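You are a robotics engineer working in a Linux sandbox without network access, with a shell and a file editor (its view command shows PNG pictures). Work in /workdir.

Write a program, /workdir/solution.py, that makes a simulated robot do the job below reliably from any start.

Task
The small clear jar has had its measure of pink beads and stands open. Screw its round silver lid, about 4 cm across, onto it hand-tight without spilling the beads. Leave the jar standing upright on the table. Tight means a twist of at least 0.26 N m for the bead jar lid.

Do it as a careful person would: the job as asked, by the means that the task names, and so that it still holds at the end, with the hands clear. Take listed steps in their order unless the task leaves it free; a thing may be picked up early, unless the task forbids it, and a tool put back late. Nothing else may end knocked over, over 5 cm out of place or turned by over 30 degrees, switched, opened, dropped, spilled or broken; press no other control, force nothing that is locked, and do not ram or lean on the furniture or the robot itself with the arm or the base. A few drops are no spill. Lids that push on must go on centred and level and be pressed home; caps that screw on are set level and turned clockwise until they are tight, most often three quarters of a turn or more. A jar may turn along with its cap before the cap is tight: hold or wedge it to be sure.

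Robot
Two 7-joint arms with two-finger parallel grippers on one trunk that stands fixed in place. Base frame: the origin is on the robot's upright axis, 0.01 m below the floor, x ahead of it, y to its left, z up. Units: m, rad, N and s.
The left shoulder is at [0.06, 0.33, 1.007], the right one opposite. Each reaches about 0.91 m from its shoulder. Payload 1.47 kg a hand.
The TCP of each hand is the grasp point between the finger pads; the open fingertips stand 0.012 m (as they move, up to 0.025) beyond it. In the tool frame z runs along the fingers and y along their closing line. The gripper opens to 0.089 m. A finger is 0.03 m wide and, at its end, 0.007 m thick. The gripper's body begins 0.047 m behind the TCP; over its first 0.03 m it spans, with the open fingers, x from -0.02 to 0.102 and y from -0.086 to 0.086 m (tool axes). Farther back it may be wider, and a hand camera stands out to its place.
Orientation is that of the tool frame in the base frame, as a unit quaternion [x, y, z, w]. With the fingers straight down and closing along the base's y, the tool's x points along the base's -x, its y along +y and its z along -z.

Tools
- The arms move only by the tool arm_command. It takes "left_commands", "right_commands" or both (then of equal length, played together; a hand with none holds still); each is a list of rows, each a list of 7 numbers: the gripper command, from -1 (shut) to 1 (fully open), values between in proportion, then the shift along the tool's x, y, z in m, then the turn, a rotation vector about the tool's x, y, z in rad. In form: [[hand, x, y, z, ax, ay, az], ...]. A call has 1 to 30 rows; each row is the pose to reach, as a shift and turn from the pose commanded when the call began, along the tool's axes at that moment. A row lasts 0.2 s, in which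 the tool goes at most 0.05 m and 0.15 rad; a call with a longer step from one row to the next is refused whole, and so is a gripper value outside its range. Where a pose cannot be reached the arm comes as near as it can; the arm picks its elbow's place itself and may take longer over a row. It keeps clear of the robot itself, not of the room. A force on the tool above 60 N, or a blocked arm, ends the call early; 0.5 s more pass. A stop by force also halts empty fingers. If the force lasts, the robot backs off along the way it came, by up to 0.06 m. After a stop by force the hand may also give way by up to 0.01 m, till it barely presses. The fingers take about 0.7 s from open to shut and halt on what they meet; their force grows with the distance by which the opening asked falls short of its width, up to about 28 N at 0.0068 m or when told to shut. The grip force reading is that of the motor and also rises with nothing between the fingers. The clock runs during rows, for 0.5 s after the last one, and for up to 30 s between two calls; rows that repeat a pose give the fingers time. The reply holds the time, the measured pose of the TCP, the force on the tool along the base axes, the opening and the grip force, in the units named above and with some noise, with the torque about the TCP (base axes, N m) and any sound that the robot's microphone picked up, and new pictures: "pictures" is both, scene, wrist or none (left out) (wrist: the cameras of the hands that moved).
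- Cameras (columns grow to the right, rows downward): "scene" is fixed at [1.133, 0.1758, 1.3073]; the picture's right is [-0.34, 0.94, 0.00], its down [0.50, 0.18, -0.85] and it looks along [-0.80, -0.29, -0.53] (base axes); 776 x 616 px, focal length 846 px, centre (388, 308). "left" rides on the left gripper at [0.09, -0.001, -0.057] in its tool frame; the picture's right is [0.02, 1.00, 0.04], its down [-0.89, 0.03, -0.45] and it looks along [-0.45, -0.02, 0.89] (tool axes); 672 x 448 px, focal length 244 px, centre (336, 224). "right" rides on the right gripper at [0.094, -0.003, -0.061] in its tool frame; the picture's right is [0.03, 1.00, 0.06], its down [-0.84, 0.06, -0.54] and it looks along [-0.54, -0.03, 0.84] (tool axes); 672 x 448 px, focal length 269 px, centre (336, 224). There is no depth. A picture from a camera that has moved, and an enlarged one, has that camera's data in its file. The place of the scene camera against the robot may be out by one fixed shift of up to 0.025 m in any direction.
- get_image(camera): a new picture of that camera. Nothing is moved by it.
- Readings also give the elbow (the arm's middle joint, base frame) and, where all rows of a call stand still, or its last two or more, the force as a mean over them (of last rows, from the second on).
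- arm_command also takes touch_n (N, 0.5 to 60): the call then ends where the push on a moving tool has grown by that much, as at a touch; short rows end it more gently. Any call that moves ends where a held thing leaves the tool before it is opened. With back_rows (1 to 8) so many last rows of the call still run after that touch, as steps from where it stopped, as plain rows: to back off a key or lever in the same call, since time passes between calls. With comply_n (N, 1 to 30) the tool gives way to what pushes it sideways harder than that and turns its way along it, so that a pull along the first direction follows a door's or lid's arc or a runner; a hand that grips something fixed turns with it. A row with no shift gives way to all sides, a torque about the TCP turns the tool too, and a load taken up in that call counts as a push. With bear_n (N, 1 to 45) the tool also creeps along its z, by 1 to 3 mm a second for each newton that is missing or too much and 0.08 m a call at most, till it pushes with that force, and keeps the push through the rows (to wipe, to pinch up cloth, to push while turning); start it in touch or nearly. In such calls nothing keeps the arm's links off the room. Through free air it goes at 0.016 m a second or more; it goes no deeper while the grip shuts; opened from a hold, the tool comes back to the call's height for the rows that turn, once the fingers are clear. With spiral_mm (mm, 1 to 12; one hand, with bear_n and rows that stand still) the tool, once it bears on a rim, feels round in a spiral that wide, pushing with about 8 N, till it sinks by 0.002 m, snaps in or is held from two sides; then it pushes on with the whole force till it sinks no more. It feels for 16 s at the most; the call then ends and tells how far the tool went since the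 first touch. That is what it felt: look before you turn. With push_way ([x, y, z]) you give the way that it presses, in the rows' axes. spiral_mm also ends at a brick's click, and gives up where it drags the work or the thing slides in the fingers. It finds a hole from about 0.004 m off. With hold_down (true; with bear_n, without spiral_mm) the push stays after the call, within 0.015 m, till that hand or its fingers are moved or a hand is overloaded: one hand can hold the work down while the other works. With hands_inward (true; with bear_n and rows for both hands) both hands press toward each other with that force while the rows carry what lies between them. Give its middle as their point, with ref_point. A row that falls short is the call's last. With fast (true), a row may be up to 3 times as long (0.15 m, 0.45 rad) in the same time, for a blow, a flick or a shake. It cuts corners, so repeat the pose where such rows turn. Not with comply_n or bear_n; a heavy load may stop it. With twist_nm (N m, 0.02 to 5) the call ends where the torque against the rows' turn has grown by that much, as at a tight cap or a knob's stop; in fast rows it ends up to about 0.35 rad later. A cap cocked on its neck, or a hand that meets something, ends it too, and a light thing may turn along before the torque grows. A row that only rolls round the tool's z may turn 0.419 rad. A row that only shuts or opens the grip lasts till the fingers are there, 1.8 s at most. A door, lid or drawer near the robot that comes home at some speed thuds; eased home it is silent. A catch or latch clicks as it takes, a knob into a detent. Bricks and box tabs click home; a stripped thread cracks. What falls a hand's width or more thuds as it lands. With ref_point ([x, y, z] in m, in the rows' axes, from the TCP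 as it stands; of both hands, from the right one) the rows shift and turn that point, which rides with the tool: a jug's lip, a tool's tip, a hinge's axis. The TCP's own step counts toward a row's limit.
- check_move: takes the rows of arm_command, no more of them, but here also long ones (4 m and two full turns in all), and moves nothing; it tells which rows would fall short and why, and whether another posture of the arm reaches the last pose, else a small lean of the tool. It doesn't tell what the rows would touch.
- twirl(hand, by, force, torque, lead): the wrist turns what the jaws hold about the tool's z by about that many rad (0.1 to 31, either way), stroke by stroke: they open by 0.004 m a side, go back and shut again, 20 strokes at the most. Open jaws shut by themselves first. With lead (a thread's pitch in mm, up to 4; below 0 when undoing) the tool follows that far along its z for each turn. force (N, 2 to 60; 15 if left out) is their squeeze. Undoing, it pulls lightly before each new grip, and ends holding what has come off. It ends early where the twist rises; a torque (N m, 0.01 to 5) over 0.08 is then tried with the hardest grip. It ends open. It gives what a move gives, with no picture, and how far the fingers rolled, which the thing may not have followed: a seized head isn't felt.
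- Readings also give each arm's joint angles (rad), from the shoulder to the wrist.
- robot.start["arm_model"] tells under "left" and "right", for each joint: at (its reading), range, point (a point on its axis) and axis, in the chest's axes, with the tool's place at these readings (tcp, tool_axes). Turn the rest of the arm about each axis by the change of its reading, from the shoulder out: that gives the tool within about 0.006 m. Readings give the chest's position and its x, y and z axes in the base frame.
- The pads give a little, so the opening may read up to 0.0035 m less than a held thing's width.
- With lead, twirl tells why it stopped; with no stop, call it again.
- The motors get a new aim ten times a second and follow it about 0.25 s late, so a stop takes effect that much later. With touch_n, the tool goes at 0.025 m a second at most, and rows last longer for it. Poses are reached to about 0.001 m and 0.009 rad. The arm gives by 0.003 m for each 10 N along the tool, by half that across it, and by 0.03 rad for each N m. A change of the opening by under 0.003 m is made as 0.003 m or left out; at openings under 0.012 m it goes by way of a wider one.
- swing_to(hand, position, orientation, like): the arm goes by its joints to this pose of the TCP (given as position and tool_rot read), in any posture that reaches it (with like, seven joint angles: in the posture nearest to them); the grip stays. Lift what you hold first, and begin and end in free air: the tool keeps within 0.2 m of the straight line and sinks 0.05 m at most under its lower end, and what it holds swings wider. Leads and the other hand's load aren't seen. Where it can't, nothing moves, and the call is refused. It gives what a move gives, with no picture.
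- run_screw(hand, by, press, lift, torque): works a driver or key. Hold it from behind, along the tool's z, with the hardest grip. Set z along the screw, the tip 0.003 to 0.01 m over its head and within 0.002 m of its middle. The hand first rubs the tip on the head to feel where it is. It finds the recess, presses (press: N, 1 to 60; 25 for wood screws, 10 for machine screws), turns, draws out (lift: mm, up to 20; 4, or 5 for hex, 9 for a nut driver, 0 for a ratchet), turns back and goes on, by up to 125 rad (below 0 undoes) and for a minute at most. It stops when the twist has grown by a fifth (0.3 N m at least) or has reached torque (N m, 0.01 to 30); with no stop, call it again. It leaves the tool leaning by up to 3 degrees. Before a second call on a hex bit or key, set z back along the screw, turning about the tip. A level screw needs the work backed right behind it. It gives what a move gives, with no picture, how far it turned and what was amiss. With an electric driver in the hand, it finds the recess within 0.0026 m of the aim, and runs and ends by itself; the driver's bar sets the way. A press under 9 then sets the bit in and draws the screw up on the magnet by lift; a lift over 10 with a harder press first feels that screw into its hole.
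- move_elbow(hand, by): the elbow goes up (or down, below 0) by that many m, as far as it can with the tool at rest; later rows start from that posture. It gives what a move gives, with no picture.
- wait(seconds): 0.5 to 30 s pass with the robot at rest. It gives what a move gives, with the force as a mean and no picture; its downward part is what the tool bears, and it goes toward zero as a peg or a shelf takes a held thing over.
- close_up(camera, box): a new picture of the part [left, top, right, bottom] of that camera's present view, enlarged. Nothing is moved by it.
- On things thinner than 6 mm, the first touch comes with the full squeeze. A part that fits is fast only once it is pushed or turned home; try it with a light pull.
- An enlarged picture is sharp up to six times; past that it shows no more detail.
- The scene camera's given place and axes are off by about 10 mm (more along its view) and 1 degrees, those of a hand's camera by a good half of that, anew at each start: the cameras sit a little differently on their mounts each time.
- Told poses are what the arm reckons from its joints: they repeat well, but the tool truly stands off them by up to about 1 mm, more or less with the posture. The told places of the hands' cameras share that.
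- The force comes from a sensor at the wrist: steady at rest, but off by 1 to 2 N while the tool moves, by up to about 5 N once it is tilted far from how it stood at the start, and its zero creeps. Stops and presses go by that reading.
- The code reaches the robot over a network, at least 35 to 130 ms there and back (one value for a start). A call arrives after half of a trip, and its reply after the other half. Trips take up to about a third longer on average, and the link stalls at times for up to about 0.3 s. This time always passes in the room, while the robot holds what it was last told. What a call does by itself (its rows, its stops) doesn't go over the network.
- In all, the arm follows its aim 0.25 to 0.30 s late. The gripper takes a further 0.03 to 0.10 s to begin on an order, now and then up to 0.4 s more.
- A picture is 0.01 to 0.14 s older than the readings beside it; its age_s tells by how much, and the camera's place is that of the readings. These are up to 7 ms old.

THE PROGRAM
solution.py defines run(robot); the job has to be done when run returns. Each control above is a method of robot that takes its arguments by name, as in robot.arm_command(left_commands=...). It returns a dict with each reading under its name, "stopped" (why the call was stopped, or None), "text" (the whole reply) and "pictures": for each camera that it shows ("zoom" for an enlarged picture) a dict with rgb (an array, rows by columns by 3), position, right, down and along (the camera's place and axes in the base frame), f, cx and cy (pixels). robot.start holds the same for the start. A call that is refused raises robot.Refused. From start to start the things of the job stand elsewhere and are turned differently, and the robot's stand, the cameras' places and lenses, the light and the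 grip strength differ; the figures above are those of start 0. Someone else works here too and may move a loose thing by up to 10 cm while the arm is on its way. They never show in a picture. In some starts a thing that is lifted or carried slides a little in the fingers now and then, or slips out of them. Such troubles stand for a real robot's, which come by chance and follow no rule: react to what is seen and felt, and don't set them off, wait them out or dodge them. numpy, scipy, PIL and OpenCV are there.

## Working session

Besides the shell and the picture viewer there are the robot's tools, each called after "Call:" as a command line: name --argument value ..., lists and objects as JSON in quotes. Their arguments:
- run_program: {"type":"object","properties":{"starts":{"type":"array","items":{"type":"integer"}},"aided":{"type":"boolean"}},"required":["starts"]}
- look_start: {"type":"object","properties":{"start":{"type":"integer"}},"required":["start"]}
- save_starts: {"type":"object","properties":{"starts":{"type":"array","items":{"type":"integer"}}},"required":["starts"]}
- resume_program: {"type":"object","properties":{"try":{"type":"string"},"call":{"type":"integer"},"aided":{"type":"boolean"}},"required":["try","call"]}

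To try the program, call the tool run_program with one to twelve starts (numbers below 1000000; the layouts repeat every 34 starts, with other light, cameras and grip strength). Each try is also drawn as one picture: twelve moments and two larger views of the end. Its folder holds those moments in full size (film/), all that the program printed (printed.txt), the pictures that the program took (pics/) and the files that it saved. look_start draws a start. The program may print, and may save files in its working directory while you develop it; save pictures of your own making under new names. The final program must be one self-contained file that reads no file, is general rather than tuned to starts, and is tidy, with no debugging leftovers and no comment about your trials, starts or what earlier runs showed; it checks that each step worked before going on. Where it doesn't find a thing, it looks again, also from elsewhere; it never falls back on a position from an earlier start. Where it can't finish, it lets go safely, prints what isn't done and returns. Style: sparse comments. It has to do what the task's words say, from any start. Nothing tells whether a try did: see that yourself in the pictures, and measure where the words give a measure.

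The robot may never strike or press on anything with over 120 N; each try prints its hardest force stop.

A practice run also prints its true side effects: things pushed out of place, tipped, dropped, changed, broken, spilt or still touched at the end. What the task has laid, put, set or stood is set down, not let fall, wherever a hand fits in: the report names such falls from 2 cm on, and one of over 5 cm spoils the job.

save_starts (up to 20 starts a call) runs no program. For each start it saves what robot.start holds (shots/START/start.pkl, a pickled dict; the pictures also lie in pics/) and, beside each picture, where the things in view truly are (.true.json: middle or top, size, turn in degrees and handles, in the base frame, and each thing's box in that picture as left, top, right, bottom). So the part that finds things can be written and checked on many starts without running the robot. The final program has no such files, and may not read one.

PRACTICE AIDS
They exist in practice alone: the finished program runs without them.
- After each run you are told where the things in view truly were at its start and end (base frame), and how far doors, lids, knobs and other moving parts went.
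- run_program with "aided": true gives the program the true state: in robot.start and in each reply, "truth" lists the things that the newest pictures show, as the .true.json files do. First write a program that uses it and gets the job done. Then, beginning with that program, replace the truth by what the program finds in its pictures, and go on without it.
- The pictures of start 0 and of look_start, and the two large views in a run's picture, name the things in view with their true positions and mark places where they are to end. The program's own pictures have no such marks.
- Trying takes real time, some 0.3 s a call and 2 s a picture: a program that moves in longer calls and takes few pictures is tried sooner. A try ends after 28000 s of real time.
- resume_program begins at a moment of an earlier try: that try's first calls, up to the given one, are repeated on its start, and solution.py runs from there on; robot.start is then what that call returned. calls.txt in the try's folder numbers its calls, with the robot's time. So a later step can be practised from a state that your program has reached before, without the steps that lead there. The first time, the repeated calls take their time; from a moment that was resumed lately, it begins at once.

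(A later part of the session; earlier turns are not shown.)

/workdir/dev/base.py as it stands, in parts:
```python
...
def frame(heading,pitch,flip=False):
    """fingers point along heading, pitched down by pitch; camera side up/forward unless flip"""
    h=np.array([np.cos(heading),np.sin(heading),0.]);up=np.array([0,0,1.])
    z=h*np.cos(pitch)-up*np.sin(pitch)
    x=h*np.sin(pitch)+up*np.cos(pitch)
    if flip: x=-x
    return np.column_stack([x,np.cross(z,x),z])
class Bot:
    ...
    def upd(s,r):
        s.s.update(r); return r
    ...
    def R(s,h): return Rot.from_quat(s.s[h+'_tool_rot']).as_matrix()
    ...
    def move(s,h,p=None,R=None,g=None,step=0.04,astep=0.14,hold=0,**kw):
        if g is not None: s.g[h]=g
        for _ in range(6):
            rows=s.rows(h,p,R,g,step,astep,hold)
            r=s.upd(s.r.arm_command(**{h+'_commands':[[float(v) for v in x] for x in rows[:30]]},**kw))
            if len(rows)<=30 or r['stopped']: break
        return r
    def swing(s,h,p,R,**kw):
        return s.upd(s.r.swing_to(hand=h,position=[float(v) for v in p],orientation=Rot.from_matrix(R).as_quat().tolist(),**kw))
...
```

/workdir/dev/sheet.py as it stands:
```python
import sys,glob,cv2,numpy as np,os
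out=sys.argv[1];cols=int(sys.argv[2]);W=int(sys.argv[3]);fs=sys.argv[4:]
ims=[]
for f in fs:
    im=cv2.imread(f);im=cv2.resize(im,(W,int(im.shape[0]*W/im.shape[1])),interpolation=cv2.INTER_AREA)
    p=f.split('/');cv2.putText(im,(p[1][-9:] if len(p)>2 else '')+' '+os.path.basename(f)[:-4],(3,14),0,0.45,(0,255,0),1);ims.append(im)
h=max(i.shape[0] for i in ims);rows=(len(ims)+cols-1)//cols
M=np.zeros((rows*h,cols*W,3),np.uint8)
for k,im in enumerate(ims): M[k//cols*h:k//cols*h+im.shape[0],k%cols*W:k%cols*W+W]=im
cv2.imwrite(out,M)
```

Call:
run_program --starts '[2,5,19,21]' --aided true

```text
start 2: the program ran to its end; ended at 34 s after 31 calls; force stops 0; side effects: none; picture: runs/007_start2/film.png
truly, at the start (base frame, m): bead jar middle [0.768, -0.332, 0.786], turned -96.0 degrees; bead jar lid middle [0.671, 0.021, 0.763], turned -92.0 degrees
truly, at the end (base frame, m): bead jar middle [0.768, -0.332, 0.786], turned -96.0 degrees; bead jar lid middle [0.671, 0.021, 0.763], turned -92.0 degrees; striped card cover middle [0.94, 0.01, 0.777], turned to 20.8 degrees (shut 0.0, open 110.0); striped card middle [0.94, 0.007, 0.761], turned -90.0 degrees; cutting mat middle [0.959, 0.18, 0.759], turned -92.0 degrees; white ring charm bag middle [0.976, -0.201, 0.769], turned -92.0 degrees; blue fluted bead charm bag middle [1.035, -0.103, 0.769], turned -92.0 degrees; word sticker middle [0.929, -0.256, 0.763], turned -179.0 degrees; word sticker middle [0.926, -0.269, 0.763], turned -179.0 degrees; pink heart charm bag middle [1.031, -0.164, 0.77], turned -92.0 degrees; word sticker middle [0.925, -0.281, 0.763], turned -179.0 degrees; word sticker middle [0.959, -0.256, 0.763], turned -179.0 degrees; word sticker middle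 [0.953, -0.268, 0.763], turned -179.0 degrees; word sticker middle [0.931, -0.293, 0.763], turned -179.0 degrees; word sticker middle [0.952, -0.281, 0.763], turned -179.0 degrees; word sticker middle [0.931, -0.306, 0.763], turned -179.0 degrees
truly, parts that move: striped card cover turns from 0 (shut) to 110 (open) degrees: 20.8 at the start, 20.8 to 20.8 on the way, 20.8 at the end
1] gap 0.0888 0.0 q [2.653, -1.827, -0.463, 1.908, -1.457, 2.691, -3.063] | None
 left t 9.0 p [0.4998 0.1702 1.0196] z [ 0.4969 -0.0014 -0.8678] F [-0.3, 0.1, -1.7] T [0.0, -0.17, 0.0] gap 0.0888 0.0 q [-0.068, -0.386, 0.449, 2.429, -0.049, 0.578, 0.428] | None
 right t 9.8 p [ 0.4577 -0.2555  1.0437] z [ 0.  0. -1.] F [0.0, 0.1, -0.1] T [-0.02, 0.0, 0.0] gap 0.0888 0.0 q [2.651, -1.826, -0.464, 1.909, -1.457, 2.691, -3.06] | None
 right t 12.2 p [ 0.4577 -0.2556  1.0437] z [ 0.  0. -1.] F [-0.1, 0.0, -0.2] T [-0.01, -0.02, 0.0] gap 0.0888 0.0 q [2.651, -1.826, -0.464, 1.909, -1.457, 2.691, -3.06] | None
 right t 13.1 p [ 0.4577 -0.2556  1.0437] z [ 0.  0. -1.] F [-0.1, 0.1, -0.1] T [-0.02, -0.01, 0.0] gap 0.0888 0.0 q [2.651, -1.826, -0.464, 1.909, -1.457, 2.691, -3.06] | None
 right t 14.1 p [ 0.4577 -0.2556  1.0437] z [ 0.  0. -1.] F [0.0, 0.1, -0.1] T [-0.01, 0.01, 0.0] gap 0.0888 0.1 q [2.651, -1.826, -0.464, 1.909, -1.457, 2.691, -3.06] | None
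 right t 15.0 p [ 0.4577 -0.2556  1.0437] z [ 0.  0. -1.] F [-0.1, 0.1, -0.1] T [-0.03, -0.02, 0.01] gap 0.0888 0.1 q [2.651, -1.826, -0.464, 1.909, -1.457, 2.691, -3.06] | None
 right t 15.8 p [ 0.4577 -0.2556  1.0437] z [ 0.  0. -1.] F [-0.2, 0.2, -0.1] T [-0.03, -0.02, 0.0] gap 0.0888 0.1 q [2.651, -1.826, -0.464, 1.909, -1.457, 2.691, -3.06] | None
 right t 16.7 p [ 0.4577 -0.2556  1.0437] z [ 0.  0. -1.] F [-0.1, 0.2, -0.1] T [-0.03, -0.02, 0.0] gap 0.0888 0.1 q [2.651, -1.826, -0.464, 1.909, -1.457, 2.691, -3.06] | None
 left t 21.7 p [0.6721 0.0213 0.8771] z [ 0.2315 -0.1156 -0.9659] F [0.0, -0.1, -0.9] T [0.01, -0.03, 0.0] gap 0.0888 0.0 q [0.262, 0.656, 0.267, 1.485, -0.232, 0.766, 0.138] | None
 left t 24.4 p [0.6712 0.0208 0.8577] z [ 0.2278 -0.1231 -0.9659] F [0.0, 0.1, -1.0] T [-0.03, -0.03, 0.0] gap 0.0888 0.1 q [0.117, 0.714, 0.456, 1.499, -0.412, 0.752, -0.815] | None
 left t 28.5 p [0.6711 0.0213 0.8569] z [ 0.2347 -0.1139 -0.9654] F [0.3, -0.2, -1.2] T [0.01, -0.01, 0.0] gap 0.0888 0.1 q [0.445, 0.66, 0.031, 1.517, -0.037, 0.702, 1.073] | None
 left t 31.4 p [0.6708 0.0201 0.8469] z [ 0.6284 -0.319  -0.7094] F [1.4, 0.3, -0.7] T [-0.07, 0.07, -0.09] gap 0.0888 0.0 q [0.518, 0.616, -0.159, 1.937, -0.564, -0.225, 0.557] | None
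 left t 33.5 p [0.6712 0.0214 0.7866] z [ 0.1603 -0.0832 -0.9836] F [0.0, -0.2, -0.6] T [0.03, -0.01, 0.0] gap 0.0888 0.0 q [0.169, 0.866, 0.405, 1.415, -0.433, 0.761, 0.239] | None
['stopped', 'text', '1.68 times; it has an f, cx and cy of its own', 'truth', 'pictures']

start 5: the program ran to its end; ended at 34 s after 31 calls; force stops 0; side effects: none; picture: runs/007_start5/film.png
truly, at the start (base frame, m): bead jar middle [0.622, -0.18, 0.798], turned 168.0 degrees
truly, at the end (base frame, m): bead jar middle [0.622, -0.18, 0.798], turned 168.0 degrees; bead jar lid middle [0.706, 0.128, 0.775], turned -87.0 degrees; cutting mat middle [0.978, 0.313, 0.771], turned -87.0 degrees; blue fluted bead charm bag middle [1.069, 0.014, 0.781], turned -84.0 degrees; white ring charm bag middle [1.024, -0.09, 0.781], turned -84.0 degrees; pink striped panel middle [1.057, 0.273, 0.773], turned -82.0 degrees; kraft greeting card middle [1.056, 0.278, 0.773], turned -78.0 degrees; kraft greeting card cover middle [1.052, 0.294, 0.808], turned to 50.0 degrees (shut 0.0, open 110.0); word sticker middle [0.986, -0.151, 0.775], turned -171.0 degrees; pink heart charm bag middle [1.074, -0.046, 0.782], turned -84.0 degrees; word sticker middle [0.984, -0.164, 0.775], turned -171.0 degrees; word sticker middle [0.985, -0.177, 0.775], turned -171.0 degrees; word sticker middle [1.015, -0.147, 0.775], turned -171.0 degrees; word sticker middle [1.01, -0.16, 0.775], turned -171.0 degrees; word sticker middle [0.993, -0.188, 0.775], turned -171.0 degrees; word sticker middle [1.011, -0.173, 0.775], turned -171.0 degrees
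truly, parts that move: kraft greeting card cover turns from 0 (shut) to 110 (open) degrees: 50 at the start, 50 to 50 on the way, 50 at the end
None
 left t 9.5 p [0.5001 0.1695 1.0201] z [ 0.5019 -0.0014 -0.8649] F [-0.2, 0.1, 0.3] T [-0.02, -0.01, -0.02] gap 0.0887 0.0 q [0.134, -0.358, 0.258, 2.426, -0.192, 0.585, 0.534] | None
 right t 11.1 p [ 0.4708 -0.2627  1.0263] z [ 0.0011 -0.0017 -1.    ] F [0.0, 0.2, 0.1] T [-0.02, 0.0, -0.01] gap 0.0887 0.2 q [2.63, -1.871, -0.482, 1.929, -1.531, 2.684, -3.061] | None
 right t 13.6 p [ 0.4701 -0.2621  1.0261] z [ 0.0011 -0.0017 -1.    ] F [0.0, 0.1, -0.1] T [-0.01, -0.01, -0.01] gap 0.0887 0.1 q [2.63, -1.871, -0.482, 1.929, -1.529, 2.684, -3.058] | None
 right t 14.4 p [ 0.4701 -0.2621  1.0261] z [ 0.0011 -0.0017 -1.    ] F [0.1, 0.0, -0.1] T [0.01, 0.01, -0.02] gap 0.0887 0.1 q [2.63, -1.871, -0.482, 1.929, -1.529, 2.684, -3.058] | None
 right t 15.2 p [ 0.4701 -0.2621  1.0261] z [ 0.0011 -0.0017 -1.    ] F [0.0, -0.1, -0.2] T [0.02, 0.0, -0.01] gap 0.0887 0.1 q [2.63, -1.871, -0.482, 1.929, -1.529, 2.684, -3.058] | None
 right t 16.1 p [ 0.4701 -0.2621  1.0261] z [ 0.0011 -0.0017 -1.    ] F [-0.1, 0.0, 0.0] T [0.0, -0.01, -0.02] gap 0.0887 0.1 q [2.63, -1.871, -0.482, 1.929, -1.529, 2.684, -3.058] | None
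 right t 16.9 p [ 0.4701 -0.2621  1.0261] z [ 0.0011 -0.0017 -1.    ] F [0.0, 0.0, 0.0] T [0.01, -0.01, -0.01] gap 0.0887 0.0 q [2.63, -1.871, -0.482, 1.929, -1.529, 2.684, -3.058] | None
 right t 17.7 p [ 0.4701 -0.2621  1.0261] z [ 0.0011 -0.0017 -1.    ] F [0.1, 0.0, 0.1] T [0.0, 0.01, -0.01] gap 0.0887 0.1 q [2.63, -1.871, -0.482, 1.929, -1.529, 2.684, -3.058] | None
 left t 22.3 p [0.706  0.1283 0.8884] z [ 0.2476 -0.0738 -0.9661] F [0.4, 0.1, 0.3] T [-0.01, 0.06, 0.0] gap 0.0887 0.1 q [0.314, 0.593, -0.014, 1.529, 0.007, 0.757, -0.002] | None
 left t 24.9 p [0.7068 0.128  0.8691] z [ 0.2484 -0.0768 -0.9656] F [0.1, 0.3, 0.1] T [-0.05, 0.01, -0.01] gap 0.0887 0.0 q [0.152, 0.628, 0.19, 1.541, -0.166, 0.724, -0.948] | None
 left t 29.0 p [0.7059 0.1284 0.869 ] z [ 0.2483 -0.0796 -0.9654] F [0.3, -0.2, -0.2] T [0.03, 0.02, 0.01] gap 0.0887 0.1 q [0.466, 0.627, -0.204, 1.55, 0.18, 0.717, 0.941] | None
 left t 31.8 p [0.7056 0.1273 0.8592] z [ 0.6719 -0.214  -0.709 ] F [0.1, 0.1, -0.1] T [-0.01, -0.02, 0.0] gap 0.0887 0.1 q [0.312, 0.559, -0.054, 2.011, -0.237, -0.216, 0.223] | None
 left t 33.8 p [0.7061 0.1282 0.7987] z [ 0.1693 -0.0521 -0.9842] F [0.0, 0.4, 0.0] T [-0.06, -0.01, 0.0] gap 0.0887 0.0 q [0.175, 0.78, 0.168, 1.468, -0.171, 0.73, 0.096] | None
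['stopped', 'text', '1.68 times; it has an f, cx and cy of its own', 'truth', 'pictures']

start 19: the program ran to its end; ended at 49 s after 31 calls; force stops 0; side effects: none; picture: runs/007_start19/film.png
truly, at the start (base frame, m): bead jar middle [0.569, -0.388, 0.792], turned -87.0 degrees; bead jar lid middle [0.727, -0.063, 0.768], turned -95.0 degrees
truly, at the end (base frame, m): bead jar middle [0.569, -0.388, 0.792], turned -87.0 degrees; bead jar lid middle [0.727, -0.063, 0.768], turned -95.0 degrees; yellow bloom sticker middle [0.982, -0.102, 0.787], turned -96.0 degrees; striped card cover middle [0.995, -0.092, 0.783], turned to 20.8 degrees (shut 0.0, open 110.0); striped card middle [0.995, -0.095, 0.766], turned -94.0 degrees; word sticker middle [1.024, -0.089, 0.781], turned -92.0 degrees; cutting mat middle [1.024, 0.077, 0.764], turned -95.0 degrees; white ring charm bag middle [1.006, -0.313, 0.774], turned -92.0 degrees; pink striped panel middle [1.096, 0.025, 0.766], turned -91.0 degrees; kraft greeting card middle [1.096, 0.03, 0.766], turned -87.0 degrees; word sticker middle [0.959, -0.368, 0.769], turned -179.0 degrees; word sticker middle [0.956, -0.381, 0.769], turned -179.0 degrees; word sticker middle [0.955, -0.393, 0.769], turned -179.0 degrees; word sticker middle [0.989, -0.368, 0.769], turned -179.0 degrees; word sticker middle [0.983, -0.38, 0.769], turned -179.0 degrees; word sticker middle [0.962, -0.405, 0.769], turned -179.0 degrees
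truly, parts that move: pink envelope flap turns from 180 (shut) to 10 (open) degrees: 172 at the start, 172 to 172 on the way, 172 at the end; striped card cover turns from 0 (shut) to 110 (open) degrees: 20.8 at the start, 20.8 to 20.8 on the way, 20.8 at the end
t 9.4 p [0.4992 0.17   1.0198] z [ 0.5003 -0.003  -0.8659] F [0.1, 0.2, 0.1] T [-0.03, -0.01, -0.01] gap 0.0888 0.1 q [-0.047, -0.387, 0.429, 2.433, -0.059, 0.574, 0.431] | None
 right t 12.5 p [ 0.4992 -0.1999  1.0199] z [ 0.5019  0.0093 -0.8649] F [-0.1, -0.1, -0.3] T [0.0, -0.05, 0.0] gap 0.0888 0.1 q [-0.176, -0.447, 0.485, 2.473, 0.098, 0.562, 0.246] | None
 right t 16.5 p [ 0.5688 -0.3889  0.8934] z [ 0.6994 -0.082  -0.71  ] F [-0.2, -0.2, -0.3] T [0.01, -0.05, 0.0] gap 0.0888 0.0 q [-0.843, 0.103, 0.808, 2.637, 0.305, -0.367, -0.286] | None
 right t 18.9 p [ 0.5688 -0.388   0.8828] z [ 0.7073 -0.0838 -0.7019] F [-0.3, -0.1, -0.1] T [-0.01, -0.05, 0.01] gap 0.0888 0.0 q [-0.958, 0.199, 0.979, 2.623, 0.496, -0.447, 0.215] | None
 right t 22.1 p [ 0.5691 -0.3877  0.8831] z [ 0.7019 -0.0823 -0.7075] F [-0.2, -0.1, 0.0] T [0.01, -0.03, 0.01] gap 0.0888 0.2 q [-0.642, 0.131, 0.597, 2.641, 0.248, -0.407, -0.934] | None
 right t 24.0 p [ 0.569  -0.3883  0.8535] z [ 0.4858  0.1186 -0.866 ] F [0.2, -0.1, 0.0] T [0.01, 0.02, 0.0] gap 0.0888 0.0 q [-1.208, 0.258, 1.049, 2.478, 0.068, 0.058, -0.534] | None
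 right t 26.2 p [ 0.5691 -0.3872  0.8625] z [ 0.8557 -0.0963 -0.5085] F [-0.2, -0.2, -0.1] T [0.0, -0.03, 0.03] gap 0.0888 0.1 q [-0.918, 0.592, 0.908, 2.663, 0.274, -1.019, -0.538] | None
 right t 28.0 p [ 0.5688 -0.3883  0.7962] z [ 0.7058 -0.0805 -0.7038] F [-0.3, -0.1, -0.3] T [0.0, -0.06, 0.02] gap 0.0888 0.0 q [-0.791, 0.606, 0.803, 2.566, 0.456, -0.77, -0.63] | None
 left t 36.5 p [ 0.7267 -0.0617  0.8813] z [ 0.2228 -0.1261 -0.9667] F [0.2, -0.1, 0.4] T [0.01, 0.02, 0.0] gap 0.0888 0.1 q [0.44, 1.121, 0.267, 0.654, -0.269, 1.129, 0.084] | None
 left t 39.3 p [ 0.727  -0.0636  0.8622] z [ 0.2222 -0.1345 -0.9657] F [0.0, 0.2, -0.2] T [-0.04, 0.0, -0.01] gap 0.0888 0.1 q [0.389, 1.138, 0.393, 0.7, -0.394, 1.087, -0.927] | None
 left t 43.5 p [ 0.7272 -0.0619  0.8639] z [ 0.2208 -0.1308 -0.9665] F [0.2, 0.0, 0.1] T [-0.01, 0.01, 0.0] gap 0.0888 0.0 q [0.499, 1.115, 0.087, 0.696, -0.089, 1.073, 1.072] | None
 left t 46.5 p [ 0.7267 -0.0639  0.8526] z [ 0.6092 -0.3574 -0.7079] F [0.2, 0.2, 0.1] T [-0.03, 0.02, -0.03] gap 0.0888 0.1 q [0.396, 0.846, 0.108, 1.499, -0.576, 0.021, 0.473] | None
 left t 48.6 p [ 0.7266 -0.0625  0.7957] z [ 0.1778 -0.104  -0.9786] F [0.0, 0.1, 0.1] T [-0.02, -0.02, 0.01] gap 0.0888 0.0 q [0.459, 1.36, 0.33, 0.44, -0.346, 1.159, 0.075] | None
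['stopped', 'text', '1.68 times; it has an f, cx and cy of its own', 'truth', 'pictures']

start 21: the program ran to its end; ended at 34 s after 31 calls; force stops 0; side effects: none; picture: runs/007_start21/film.png
truly, at the start (base frame, m): bead jar middle [0.625, 0.172, 0.797], turned 24.0 degrees; bead jar lid middle [0.639, 0.092, 0.774], turned -83.0 degrees; blank kraft card cover middle [0.718, 0.585, 0.787], turned to 23.2 degrees (shut 0.0, open 110.0); card trimming middle [0.674, 0.622, 0.768], turned -116.0 degrees; blank kraft card middle [0.72, 0.582, 0.769], turned -64.0 degrees
truly, at the end (base frame, m): bead jar middle [0.625, 0.172, 0.797], turned 24.0 degrees; bead jar lid middle [0.639, 0.092, 0.774], turned -83.0 degrees; blank kraft card cover middle [0.718, 0.585, 0.787], turned to 23.2 degrees (shut 0.0, open 110.0); card trimming middle [0.674, 0.622, 0.768], turned -116.0 degrees; blank kraft card middle [0.72, 0.582, 0.769], turned -64.0 degrees
truly, parts that move: blank kraft card cover turns from 0 (shut) to 110 (open) degrees: 23.2 at the start, 23.2 to 23.2 on the way, 23.2 at the end; striped card cover turns from 0 (shut) to 110 (open) degrees: 20.8 at the start, 20.8 to 20.8 on the way, 20.8 at the end; kraft greeting card cover turns from 0 (shut) to 110 (open) degrees: 50 at the start, 50 to 50 on the way, 50 at the end
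 2.637, -3.06] | None
 left t 8.6 p [0.4682 0.3031 1.0262] z [ 0.  0. -1.] F [0.0, -0.1, -0.1] T [0.01, 0.0, 0.0] gap 0.0889 0.0 q [-2.417, -1.888, 0.456, 1.946, 1.517, 2.71, 3.06] | None
 right t 10.2 p [ 0.464  -0.2125  1.0356] z [ 0.0044  0.0008 -1.    ] F [0.1, 0.1, -0.1] T [-0.01, 0.02, -0.01] gap 0.0889 0.0 q [2.712, -1.817, -0.522, 1.895, -1.501, 2.634, -3.061] | None
 right t 12.3 p [ 0.4639 -0.2126  1.0357] z [ 0.0044  0.0008 -1.    ] F [0.0, 0.0, 0.0] T [0.0, 0.0, -0.01] gap 0.0889 0.1 q [2.712, -1.817, -0.522, 1.895, -1.501, 2.634, -3.061] | None
 right t 13.3 p [ 0.4639 -0.2126  1.0357] z [ 0.0044  0.0008 -1.    ] F [-0.1, -0.1, 0.0] T [0.0, 0.0, -0.01] gap 0.0889 0.0 q [2.712, -1.817, -0.522, 1.895, -1.501, 2.634, -3.061] | None
 right t 18.9 p [0.6227 0.172  0.8869] z [ 0.5266  0.4707 -0.7079] F [-0.1, -0.2, -0.3] T [0.03, -0.03, -0.02] gap 0.0889 0.0 q [2.971, -1.667, -1.44, 1.562, -2.173, 1.086, 0.052] | None
 right t 20.4 p [0.6253 0.1719 0.8636] z [ 0.2989  0.4375 -0.8481] F [0.1, -0.3, -0.2] T [0.05, 0.01, -0.01] gap 0.0889 0.0 q [3.063, -1.513, -1.566, 1.328, -1.684, 1.056, 0.147] | None
 right t 22.6 p [0.6245 0.1725 0.8685] z [ 0.6478  0.5783 -0.4959] F [0.2, -0.2, -0.2] T [0.02, 0.02, 0.01] gap 0.0889 0.1 q [2.889, -1.613, -1.653, 1.634, -2.496, 0.759, 1.082] | None
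 right t 24.2 p [0.6246 0.1717 0.8008] z [ 0.5277  0.4692 -0.7081] F [0.1, -0.1, -0.1] T [0.02, 0.0, -0.01] gap 0.0889 0.1 q [2.985, -1.613, -1.698, 1.501, -2.182, 0.848, 0.876] | None
 left t 30.1 p [0.4607 0.3358 1.0131] z [ 0.0075 -0.0165 -0.9998] F [0.1, 0.3, -0.1] T [-0.05, 0.01, 0.01] gap 0.0889 0.1 q [-2.433, -1.908, 0.511, 2.012, 1.485, 2.669, 3.061] | None
 left t 31.1 p [0.4607 0.3357 1.0131] z [ 0.0082 -0.0137 -0.9999] F [-0.1, 0.1, 0.0] T [-0.01, -0.02, -0.01] gap 0.0889 0.0 q [-2.433, -1.908, 0.511, 2.012, 1.485, 2.667, 3.065] | None
 left t 32.1 p [0.4607 0.3357 1.0131] z [ 0.0082 -0.0137 -0.9999] F [-0.1, 0.0, 0.0] T [0.0, -0.02, -0.01] gap 0.0889 0.0 q [-2.433, -1.908, 0.511, 2.012, 1.485, 2.667, 3.065] | None
 left t 33.1 p [0.4607 0.3357 1.0131] z [ 0.0082 -0.0137 -0.9999] F [0.0, 0.1, 0.0] T [-0.02, 0.0, 0.0] gap 0.0889 0.1 q [-2.433, -1.908, 0.511, 2.012, 1.485, 2.667, 3.065] | None
 left t 34.1 p [0.4607 0.3357 1.0131] z [ 0.0082 -0.0137 -0.9999] F [0.0, 0.0, 0.0] T [-0.01, -0.01, -0.01] gap 0.0889 0.0 q [-2.433, -1.908, 0.511, 2.012, 1.485, 2.667, 3.065] | None
['stopped', 'text', '1.68 times; it has an f, cx and cy of its own', 'truth', 'pictures']
```

```bash
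cd /workdir; python3 dev/sheet.py dev/s.png 3 560 $(ls runs/007_start19/pics/*.png | grep -v -e 000_ -e scene)
```

```text
(no output)
```

View /workdir/dev/s.png

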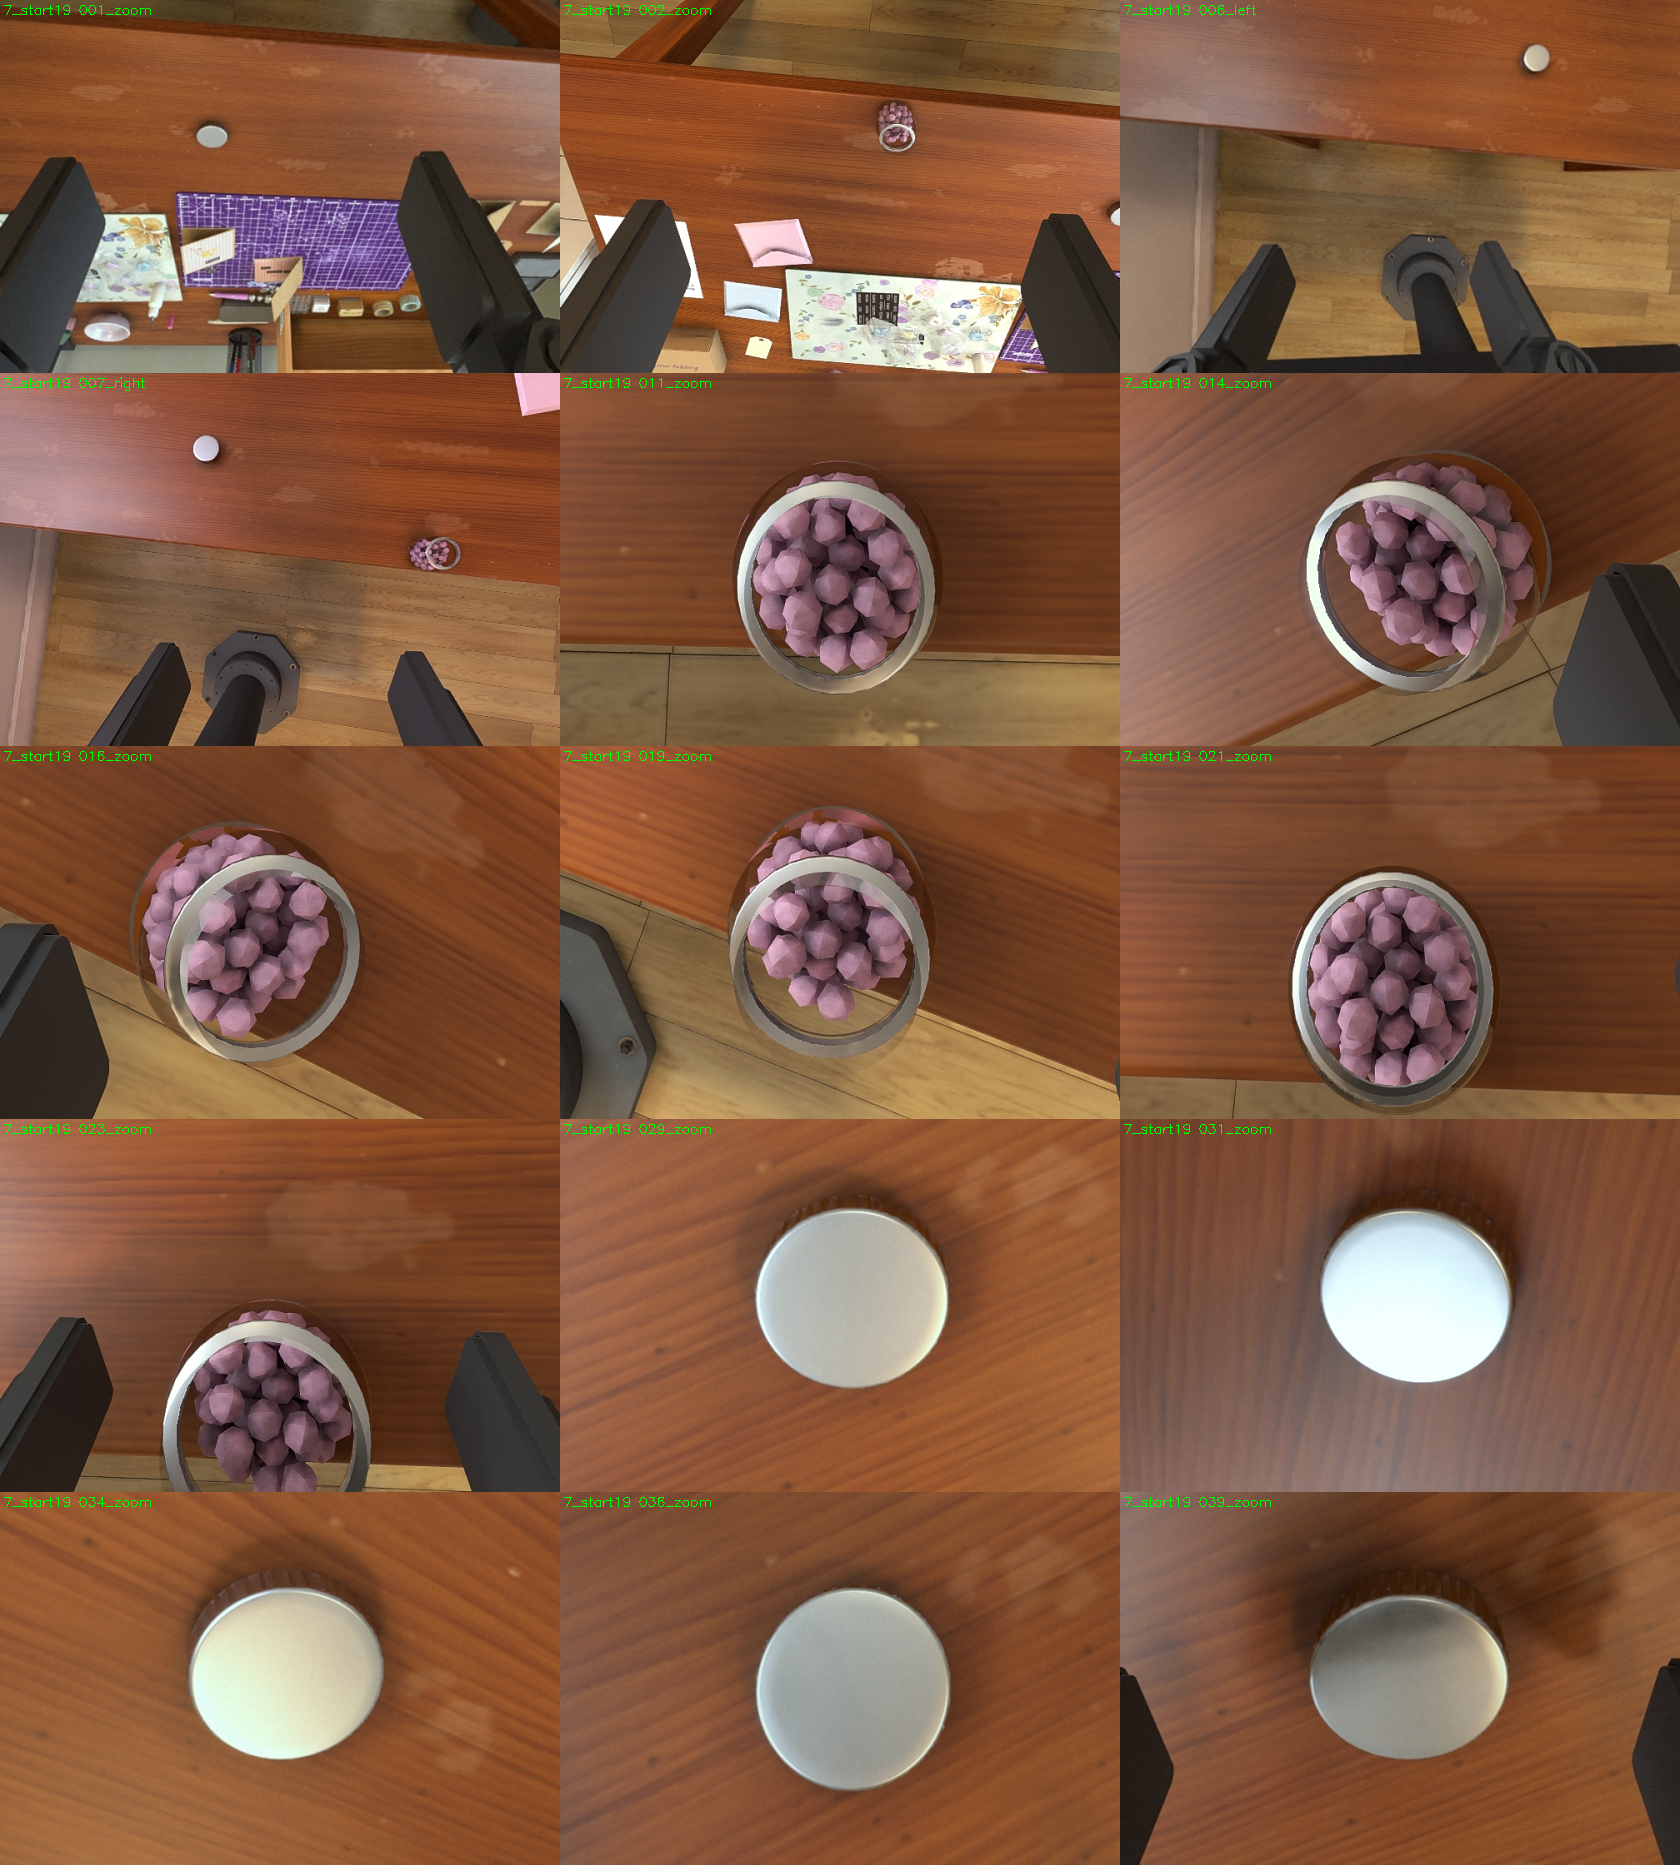

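```bash
cd /workdir; cat > dev/cal0.py <<'E'
import pickle,json,numpy as np,cv2,sys
from scipy.spatial.transform import Rotation as Rot
from scipy.ndimage import map_coordinates
from scipy.optimize import least_squares
np.set_printoptions(precision=2,suppress=True,linewidth=170)
def samp(im,uv): return map_coordinates(im,[uv[...,1]-.5,uv[...,0]-.5],order=1,mode='nearest')
def model(gap,g):
    P=[];N=[];K=[]
    tip=0.0127+g[0]
    for s in(-1,1):
        y0=s*(gap/2+g[1]);y1=s*(gap/2+0.007+g[2])
        for k,(a,b,n,c) in enumerate([((-.015,y0,tip-.022),(-.015,y0,tip-.004),(-1,-s,0),10),((-.011,y0,tip),(.011,y0,tip),(0,-s,1),12),
            ((.015-g[3],y0+s*.003,tip-g[3]),(.015-g[3],y1-s*.001,tip-g[3]),(1,0,1),5),((.015,y1,tip-.02),(.015,y1,tip-.004),(1,s,0),10)]):
            P+=list(np.linspace(a,b,c));N+=[np.array(b)-a]*c;K+=[(k,s,*n)]*c
    return np.array(P),np.array(N),np.array(K)
def calib(pic,p,R,gap,g,draw=None):
    C=R.T@(pic['position']-p);A=R.T@np.column_stack([pic['right'],pic['down'],pic['along']])
    f=pic['f'];c=np.array([pic['cx'],pic['cy']])
    def pr(P,x):
        v=(P-C-x[:3])@(Rot.from_rotvec(x[3:]).as_matrix()@A);return c+f*v[...,:2]/v[...,2:]
    P,D,K=model(gap,g);x=np.zeros(6)
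    t=pr(P+D*.01,x)-pr(P,x);t/=np.linalg.norm(t,axis=1)[:,None];n=np.c_[-t[:,1],t[:,0]]
    n*=np.sign(((pr(P+K[:,2:]*1e-4,x)-pr(P,x))*n).sum(1))[:,None]
    px=f/250
    im=pic['rgb'].max(2).astype(np.float32)
    L=cv2.GaussianBlur(np.log(im+10),(0,0),1.2*px)
    G=np.stack(np.meshgrid(*[np.arange(-.014,.0141,.001)]*3),-1).reshape(-1,1,3)
    uv=pr(P-G,x)
    sc=np.clip(samp(L,uv+2.5*px*n)-samp(L,uv-2.5*px*n),-.2,.6).mean(1)
    x[:3]=G[sc.argmax(),0]
    S=cv2.GaussianBlur(im,(0,0),.8)
    for it in range(3):
        o=np.arange(-3*px,3*px,.1);uv=pr(P,x)
        gr=np.gradient(samp(S,uv[:,None]+o[None,:,None]*n[:,None]),axis=1)
        w=np.clip(gr-.5*gr.max(1,keepdims=True),0,None)+1e-9
        E=uv+((w*o).sum(1)/w.sum(1))[:,None]*n
        res=lambda x:np.r_[((pr(P,x)-E)*n).sum(1)/(.4*px),x[:3]/.006,x[3:]/.006]
        x=least_squares(res,x,loss='soft_l1',x_scale=.001).x
    r=((E-pr(P,x))*n).sum(1)/px
    if draw:
        I=cv2.resize(pic['rgb'][...,::-1],None,fx=2,fy=2)
        for q in pr(P,x):cv2.circle(I,(int(q[0]*2),int(q[1]*2)),1,(0,255,0),-1)
        cv2.imwrite(draw,I[250:])
    return x,sc.max(),np.array([np.median(r[K[:,0]==k]) for k in range(4)]),np.median(abs(r))
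if __name__=='__main__':
    g=[0,0,0,.0005]
    for st in(2,5,19,21):
        for l in pickle.load(open(f'runs/007_start{st}/log.pkl','rb'))[:4]:
            x,s,r,m=calib(l['pic'],l['p'],l['R'],l['gap'],g,'dev/s.png' if st==19 and l['tag']=='fingers' else None)
            print(st,l['tag'],l['hand'],x*1000,'%.2f'%s,r,'%.2f'%m)
    X=[]
    for i in range(40):
        s=pickle.load(open(f'shots/{i}/start.pkl','rb'))
        for h in('left','right'):
            x,sc,r,m=calib(s['pictures'][h],np.array(s[h+'_position']),Rot.from_quat(s[h+'_tool_rot']).as_matrix(),s[h+'_finger_gap'],g);X.append([*(x*1000),sc,*r,m])
    X=np.array(X);print(X.mean(0),X.std(0),X.min(0),X.max(0),sep='\n')
E
python3 dev/cal0.py
cat > dev/ik.py <<'E'
import pickle,numpy as np
from scipy.optimize import least_squares
from base import *
M=pickle.load(open('shots/0/start.pkl','rb'))['arm_model']
def fk(h,q):
    m=M[h];R=np.eye(3);t=np.array([0,0,1.007]);pts=[]
    for a,p,ax,qi in zip(m['at'],m['point'],m['axis'],q):
        p=np.array(p);pts.append(R@p+t);Q=Rot.from_rotvec(np.array(ax)*(qi-a)).as_matrix()
        t=t+R@(p-Q@p);R=R@Q
    return R@m['tcp']+t,R@np.array(m['tool_axes']).T,np.array(pts)
def ik(h,p,R,q0):
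    lo,hi=np.array(M[h]['range']).T
    def f(q):
        a,B,_=fk(h,q);return np.r_[(a-p)*3,Rot.from_matrix(B.T@R).as_rotvec(),2e-3*(q-q0)]
    r=least_squares(f,np.clip(q0,lo+.01,hi-.01),bounds=(lo,hi));return r.x,np.linalg.norm(r.fun[:6]),min((r.x-lo).min(),(hi-r.x).min())
if __name__=='__main__':
    np.set_printoptions(precision=2)
    for y,hd in((-0.35,0),(-0.35,20),(-0.2,0),(-0.2,20),(-.06,0),(-.06,20)):
        for q0 in([-1,1.2,1.2,2.3,-.8,-1,-1.],[1.7,1.6,-.9,2.1,.9,-1,.9],[0,.6,0,2.2,0,-1.4,0]):
            q,e,m=ik('right',np.array([.58,y,.788]),frame(np.radians(hd),0),np.array(q0));P=fk('right',q)[2]
            print(y,hd,q,'err %.3f margin %.2f'%(e,m),'elbow',P[3],'wrist',P[5])
E
PYTHONPATH=dev python3 dev/ik.py
```

```text
2 start left [-2.76  0.21  0.02 -4.04 -0.19 -2.69] 0.57 [ 0.31 -0.06  0.11  0.06] 0.14
2 fingers left [-2.63  0.49  0.08 -2.75 -1.05 -0.34] 0.57 [ 0.34 -0.05  0.08  0.15] 0.14
2 start right [-1.26 -1.97  0.84 -1.07  4.63  0.09] 0.58 [ 0.26 -0.03  0.01  0.05] 0.13
2 fingers right [-1.08 -1.89  0.92 -0.4   2.4   0.9 ] 0.58 [ 0.32 -0.02 -0.04  0.12] 0.12
5 start left [-4.46 -3.98  7.37 -3.49 -1.21  2.36] 0.58 [ 0.34  0.01 -0.01  0.17] 0.12
5 fingers left [-4.3  -3.92  7.51 -4.14 -1.83  2.36] 0.58 [ 0.51 -0.   -0.01  0.18] 0.08
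5 start right [ 3.32  0.38 -4.12 -2.33  2.12  5.64] 0.59 [0.26 0.02 0.01 0.05] 0.08
5 fingers right [ 3.23  0.64 -4.15 -2.08  1.92  6.07] 0.59 [ 0.32 -0.02  0.02  0.04] 0.06
19 start left [-6.2  -0.41  7.36 -3.06  5.29 16.56] 0.57 [ 0.34 -0.1   0.1  -0.02] 0.14
19 fingers left [-6.01 -0.48  7.4  -2.63  3.73 18.09] 0.56 [ 0.39 -0.06  0.11  0.  ] 0.12
19 start right [-2.77  3.44  7.61  5.63  4.87 11.97] 0.56 [ 0.49 -0.05  0.08  0.08] 0.13
19 fingers right [-2.34  3.93  7.91 10.3   0.74 17.32] 0.55 [ 0.58 -0.14  0.19  0.17] 0.19
21 start left [ 0.32 -1.94  7.03 -1.96 -4.62 -8.38] 0.56 [ 0.33 -0.01  0.04  0.09] 0.19
21 fingers left [  1.01  -2.18   7.6   -3.39 -10.4   -9.63] 0.56 [ 0.44 -0.05  0.03  0.12] 0.16
21 start right [ 2.59  1.56 -2.16  4.28  0.08  0.91] 0.58 [ 0.51  0.03 -0.06  0.23] 0.16
21 fingers right [ 2.45  1.81 -2.29  5.03 -0.11  1.12] 0.58 [ 0.51  0.02 -0.02  0.18] 0.10
[-1.29 -0.75  1.79 -0.21  3.48  0.54  0.56  0.26 -0.03  0.05  0.02  0.14]
[4.34 3.22 6.4  5.19 5.26 5.74 0.04 0.14 0.05 0.07 0.11 0.06]
[ -9.73  -7.5  -11.5  -13.19 -13.59 -14.08   0.25  -0.14  -0.16  -0.29  -0.5    0.08]
[ 9.48  8.31 14.48 18.48 18.19 16.56  0.59  0.58  0.2   0.22  0.34  0.47]
-0.35 0 [-1.05  1.66  0.82  2.32 -0.68 -1.47 -1.11] err 0.000 margin 0.19 elbow [ 0.24 -0.56  0.95] wrist [ 0.33 -0.28  0.75]
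-0.35 0 [ 1.09  1.89 -0.94  2.33  0.71 -1.41  1.38] err 0.000 margin 0.17 elbow [ 0.22 -0.11  0.89] wrist [ 0.33 -0.42  0.77]
-0.35 0 [-0.76  1.42  0.62  2.27 -0.52 -1.66 -0.77] err 0.000 margin 0.00 elbow [ 0.3  -0.51  1.01] wrist [ 0.33 -0.3   0.73]
-0.35 20 [-1.22  1.52  0.7   2.27 -1.07 -1.06 -0.79] err 0.000 margin 0.53 elbow [ 0.19 -0.59  0.98] wrist [ 0.33 -0.38  0.73]
-0.35 20 [ 0.92  2.06 -1.12  2.16  0.64 -1.66  1.52] err 0.077 margin 0.00 elbow [ 0.25 -0.16  0.85] wrist [ 0.38 -0.48  0.78]
-0.35 20 [-0.45  1.2   0.11  2.16 -0.75 -1.66 -0.22] err 0.000 margin 0.00 elbow [ 0.33 -0.45  1.06] wrist [ 0.34 -0.42  0.71]
-0.2 0 [-0.66  1.92  1.05  2.17 -0.57 -1.66 -1.37] err 0.000 margin 0.00 elbow [ 0.3  -0.46  0.88] wrist [ 0.33 -0.13  0.77]
-0.2 0 [ 1.47  1.69 -0.83  2.3   0.88 -1.08  1.08] err 0.000 margin 0.37 elbow [ 0.13 -0.05  0.94] wrist [ 0.33 -0.27  0.75]
-0.2 0 [ 0.66  1.22 -0.22  2.17  0.57 -1.66  0.3 ] err 0.000 margin 0.00 elbow [ 0.3  -0.16  1.06] wrist [ 0.33 -0.22  0.72]
-0.2 20 [-0.84  1.69  0.85  2.29 -0.73 -1.32 -1.13] err 0.000 margin 0.34 elbow [ 0.28 -0.52  0.94] wrist [ 0.32 -0.22  0.76]
-0.2 20 [ 1.26  1.86 -0.98  2.25  0.63 -1.51  1.33] err 0.000 margin 0.15 elbow [ 0.19 -0.08  0.9 ] wrist [ 0.37 -0.35  0.77]
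-0.2 20 [-0.31  1.3   0.44  2.21 -0.48 -1.66 -0.53] err 0.000 margin 0.00 elbow [ 0.35 -0.4   1.04] wrist [ 0.33 -0.25  0.72]
-0.06 0 [-0.22  2.06  1.31  1.81 -0.53 -1.66 -1.46] err 0.048 margin 0.00 elbow [ 0.32 -0.34  0.86] wrist [0.34 0.01 0.78]
-0.06 0 [ 1.65  1.63 -0.82  2.    1.24 -0.8   0.59] err 0.000 margin 0.43 elbow [ 0.08 -0.04  0.95] wrist [ 0.33 -0.1   0.72]
-0.06 0 [ 0.58  1.27  0.22  1.83  0.63 -1.66 -0.2 ] err 0.000 margin 0.00 elbow [ 0.3  -0.16  1.04] wrist [ 0.33 -0.04  0.71]
-0.06 20 [-0.41  1.83  1.04  2.06 -0.54 -1.47 -1.25] err 0.000 margin 0.19 elbow [ 0.33 -0.4   0.91] wrist [ 0.32 -0.08  0.76]
-0.06 20 [ 1.51  1.71 -0.91  2.14  0.71 -1.19  1.08] err 0.000 margin 0.35 elbow [ 0.12 -0.05  0.94] wrist [ 0.37 -0.21  0.75]
-0.06 20 [ 0.52  1.22  0.05  2.    0.19 -1.66 -0.03] err 0.000 margin 0.00 elbow [ 0.31 -0.18  1.06] wrist [ 0.35 -0.14  0.71]
```

View /workdir/dev/s.png

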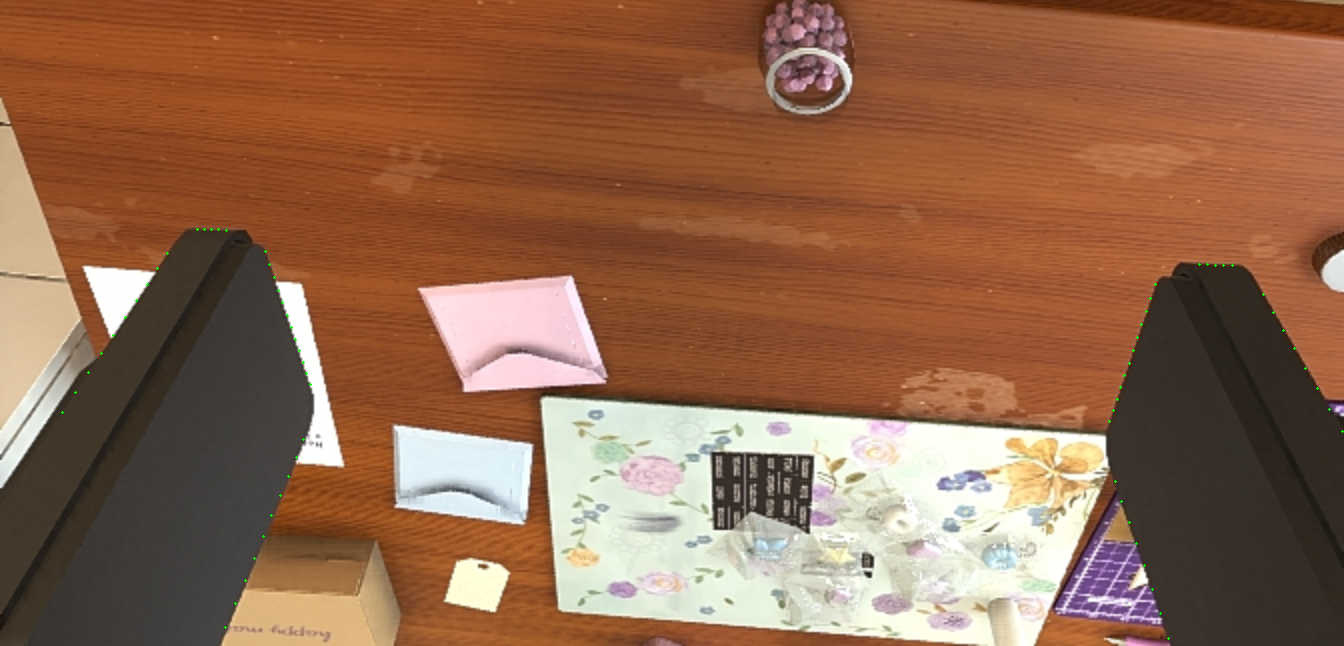

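```bash
cd /workdir; cat > dev/e5.py <<'E'
def run(robot):
    b=Bot(robot); d=np.radians
    log=[]
    def keep(tag,h,r):
        b.upd(r)
        pic=r['pictures'].get('zoom') or r['pictures'][h]
        log.append(dict(tag=tag,hand=h,pic=pic,p=b.p(h),R=b.R(h),gap=b.s[h+'_finger_gap'],truth=r.get('truth'),q=b.s[h+'_joint angles']))
    for h in ('left','right'):
        keep('start',h,robot.start)
    b.swing('right',[0.52,-0.22,1.04],frame(0,d(50)),like=[0,-0.2,0.2,2.4,0,0.3,0.2])
    b.swing('left',[0.60,0.14,1.04],frame(0,d(65)),like=[0.3,0.1,0,1.9,0,0.8,0.3])
    for h in ('left','right'):
        keep('survey',h,robot.get_image(camera=h))
    pickle.dump(log,open('log.pkl','wb'))
    for h,s in (('left',1),('right',-1)): b.move(h,[0.3,s*0.33,1.05],frame(0,d(105)))
E
cat dev/base.py dev/e5.py > solution.py
```

```text
(no output)
```

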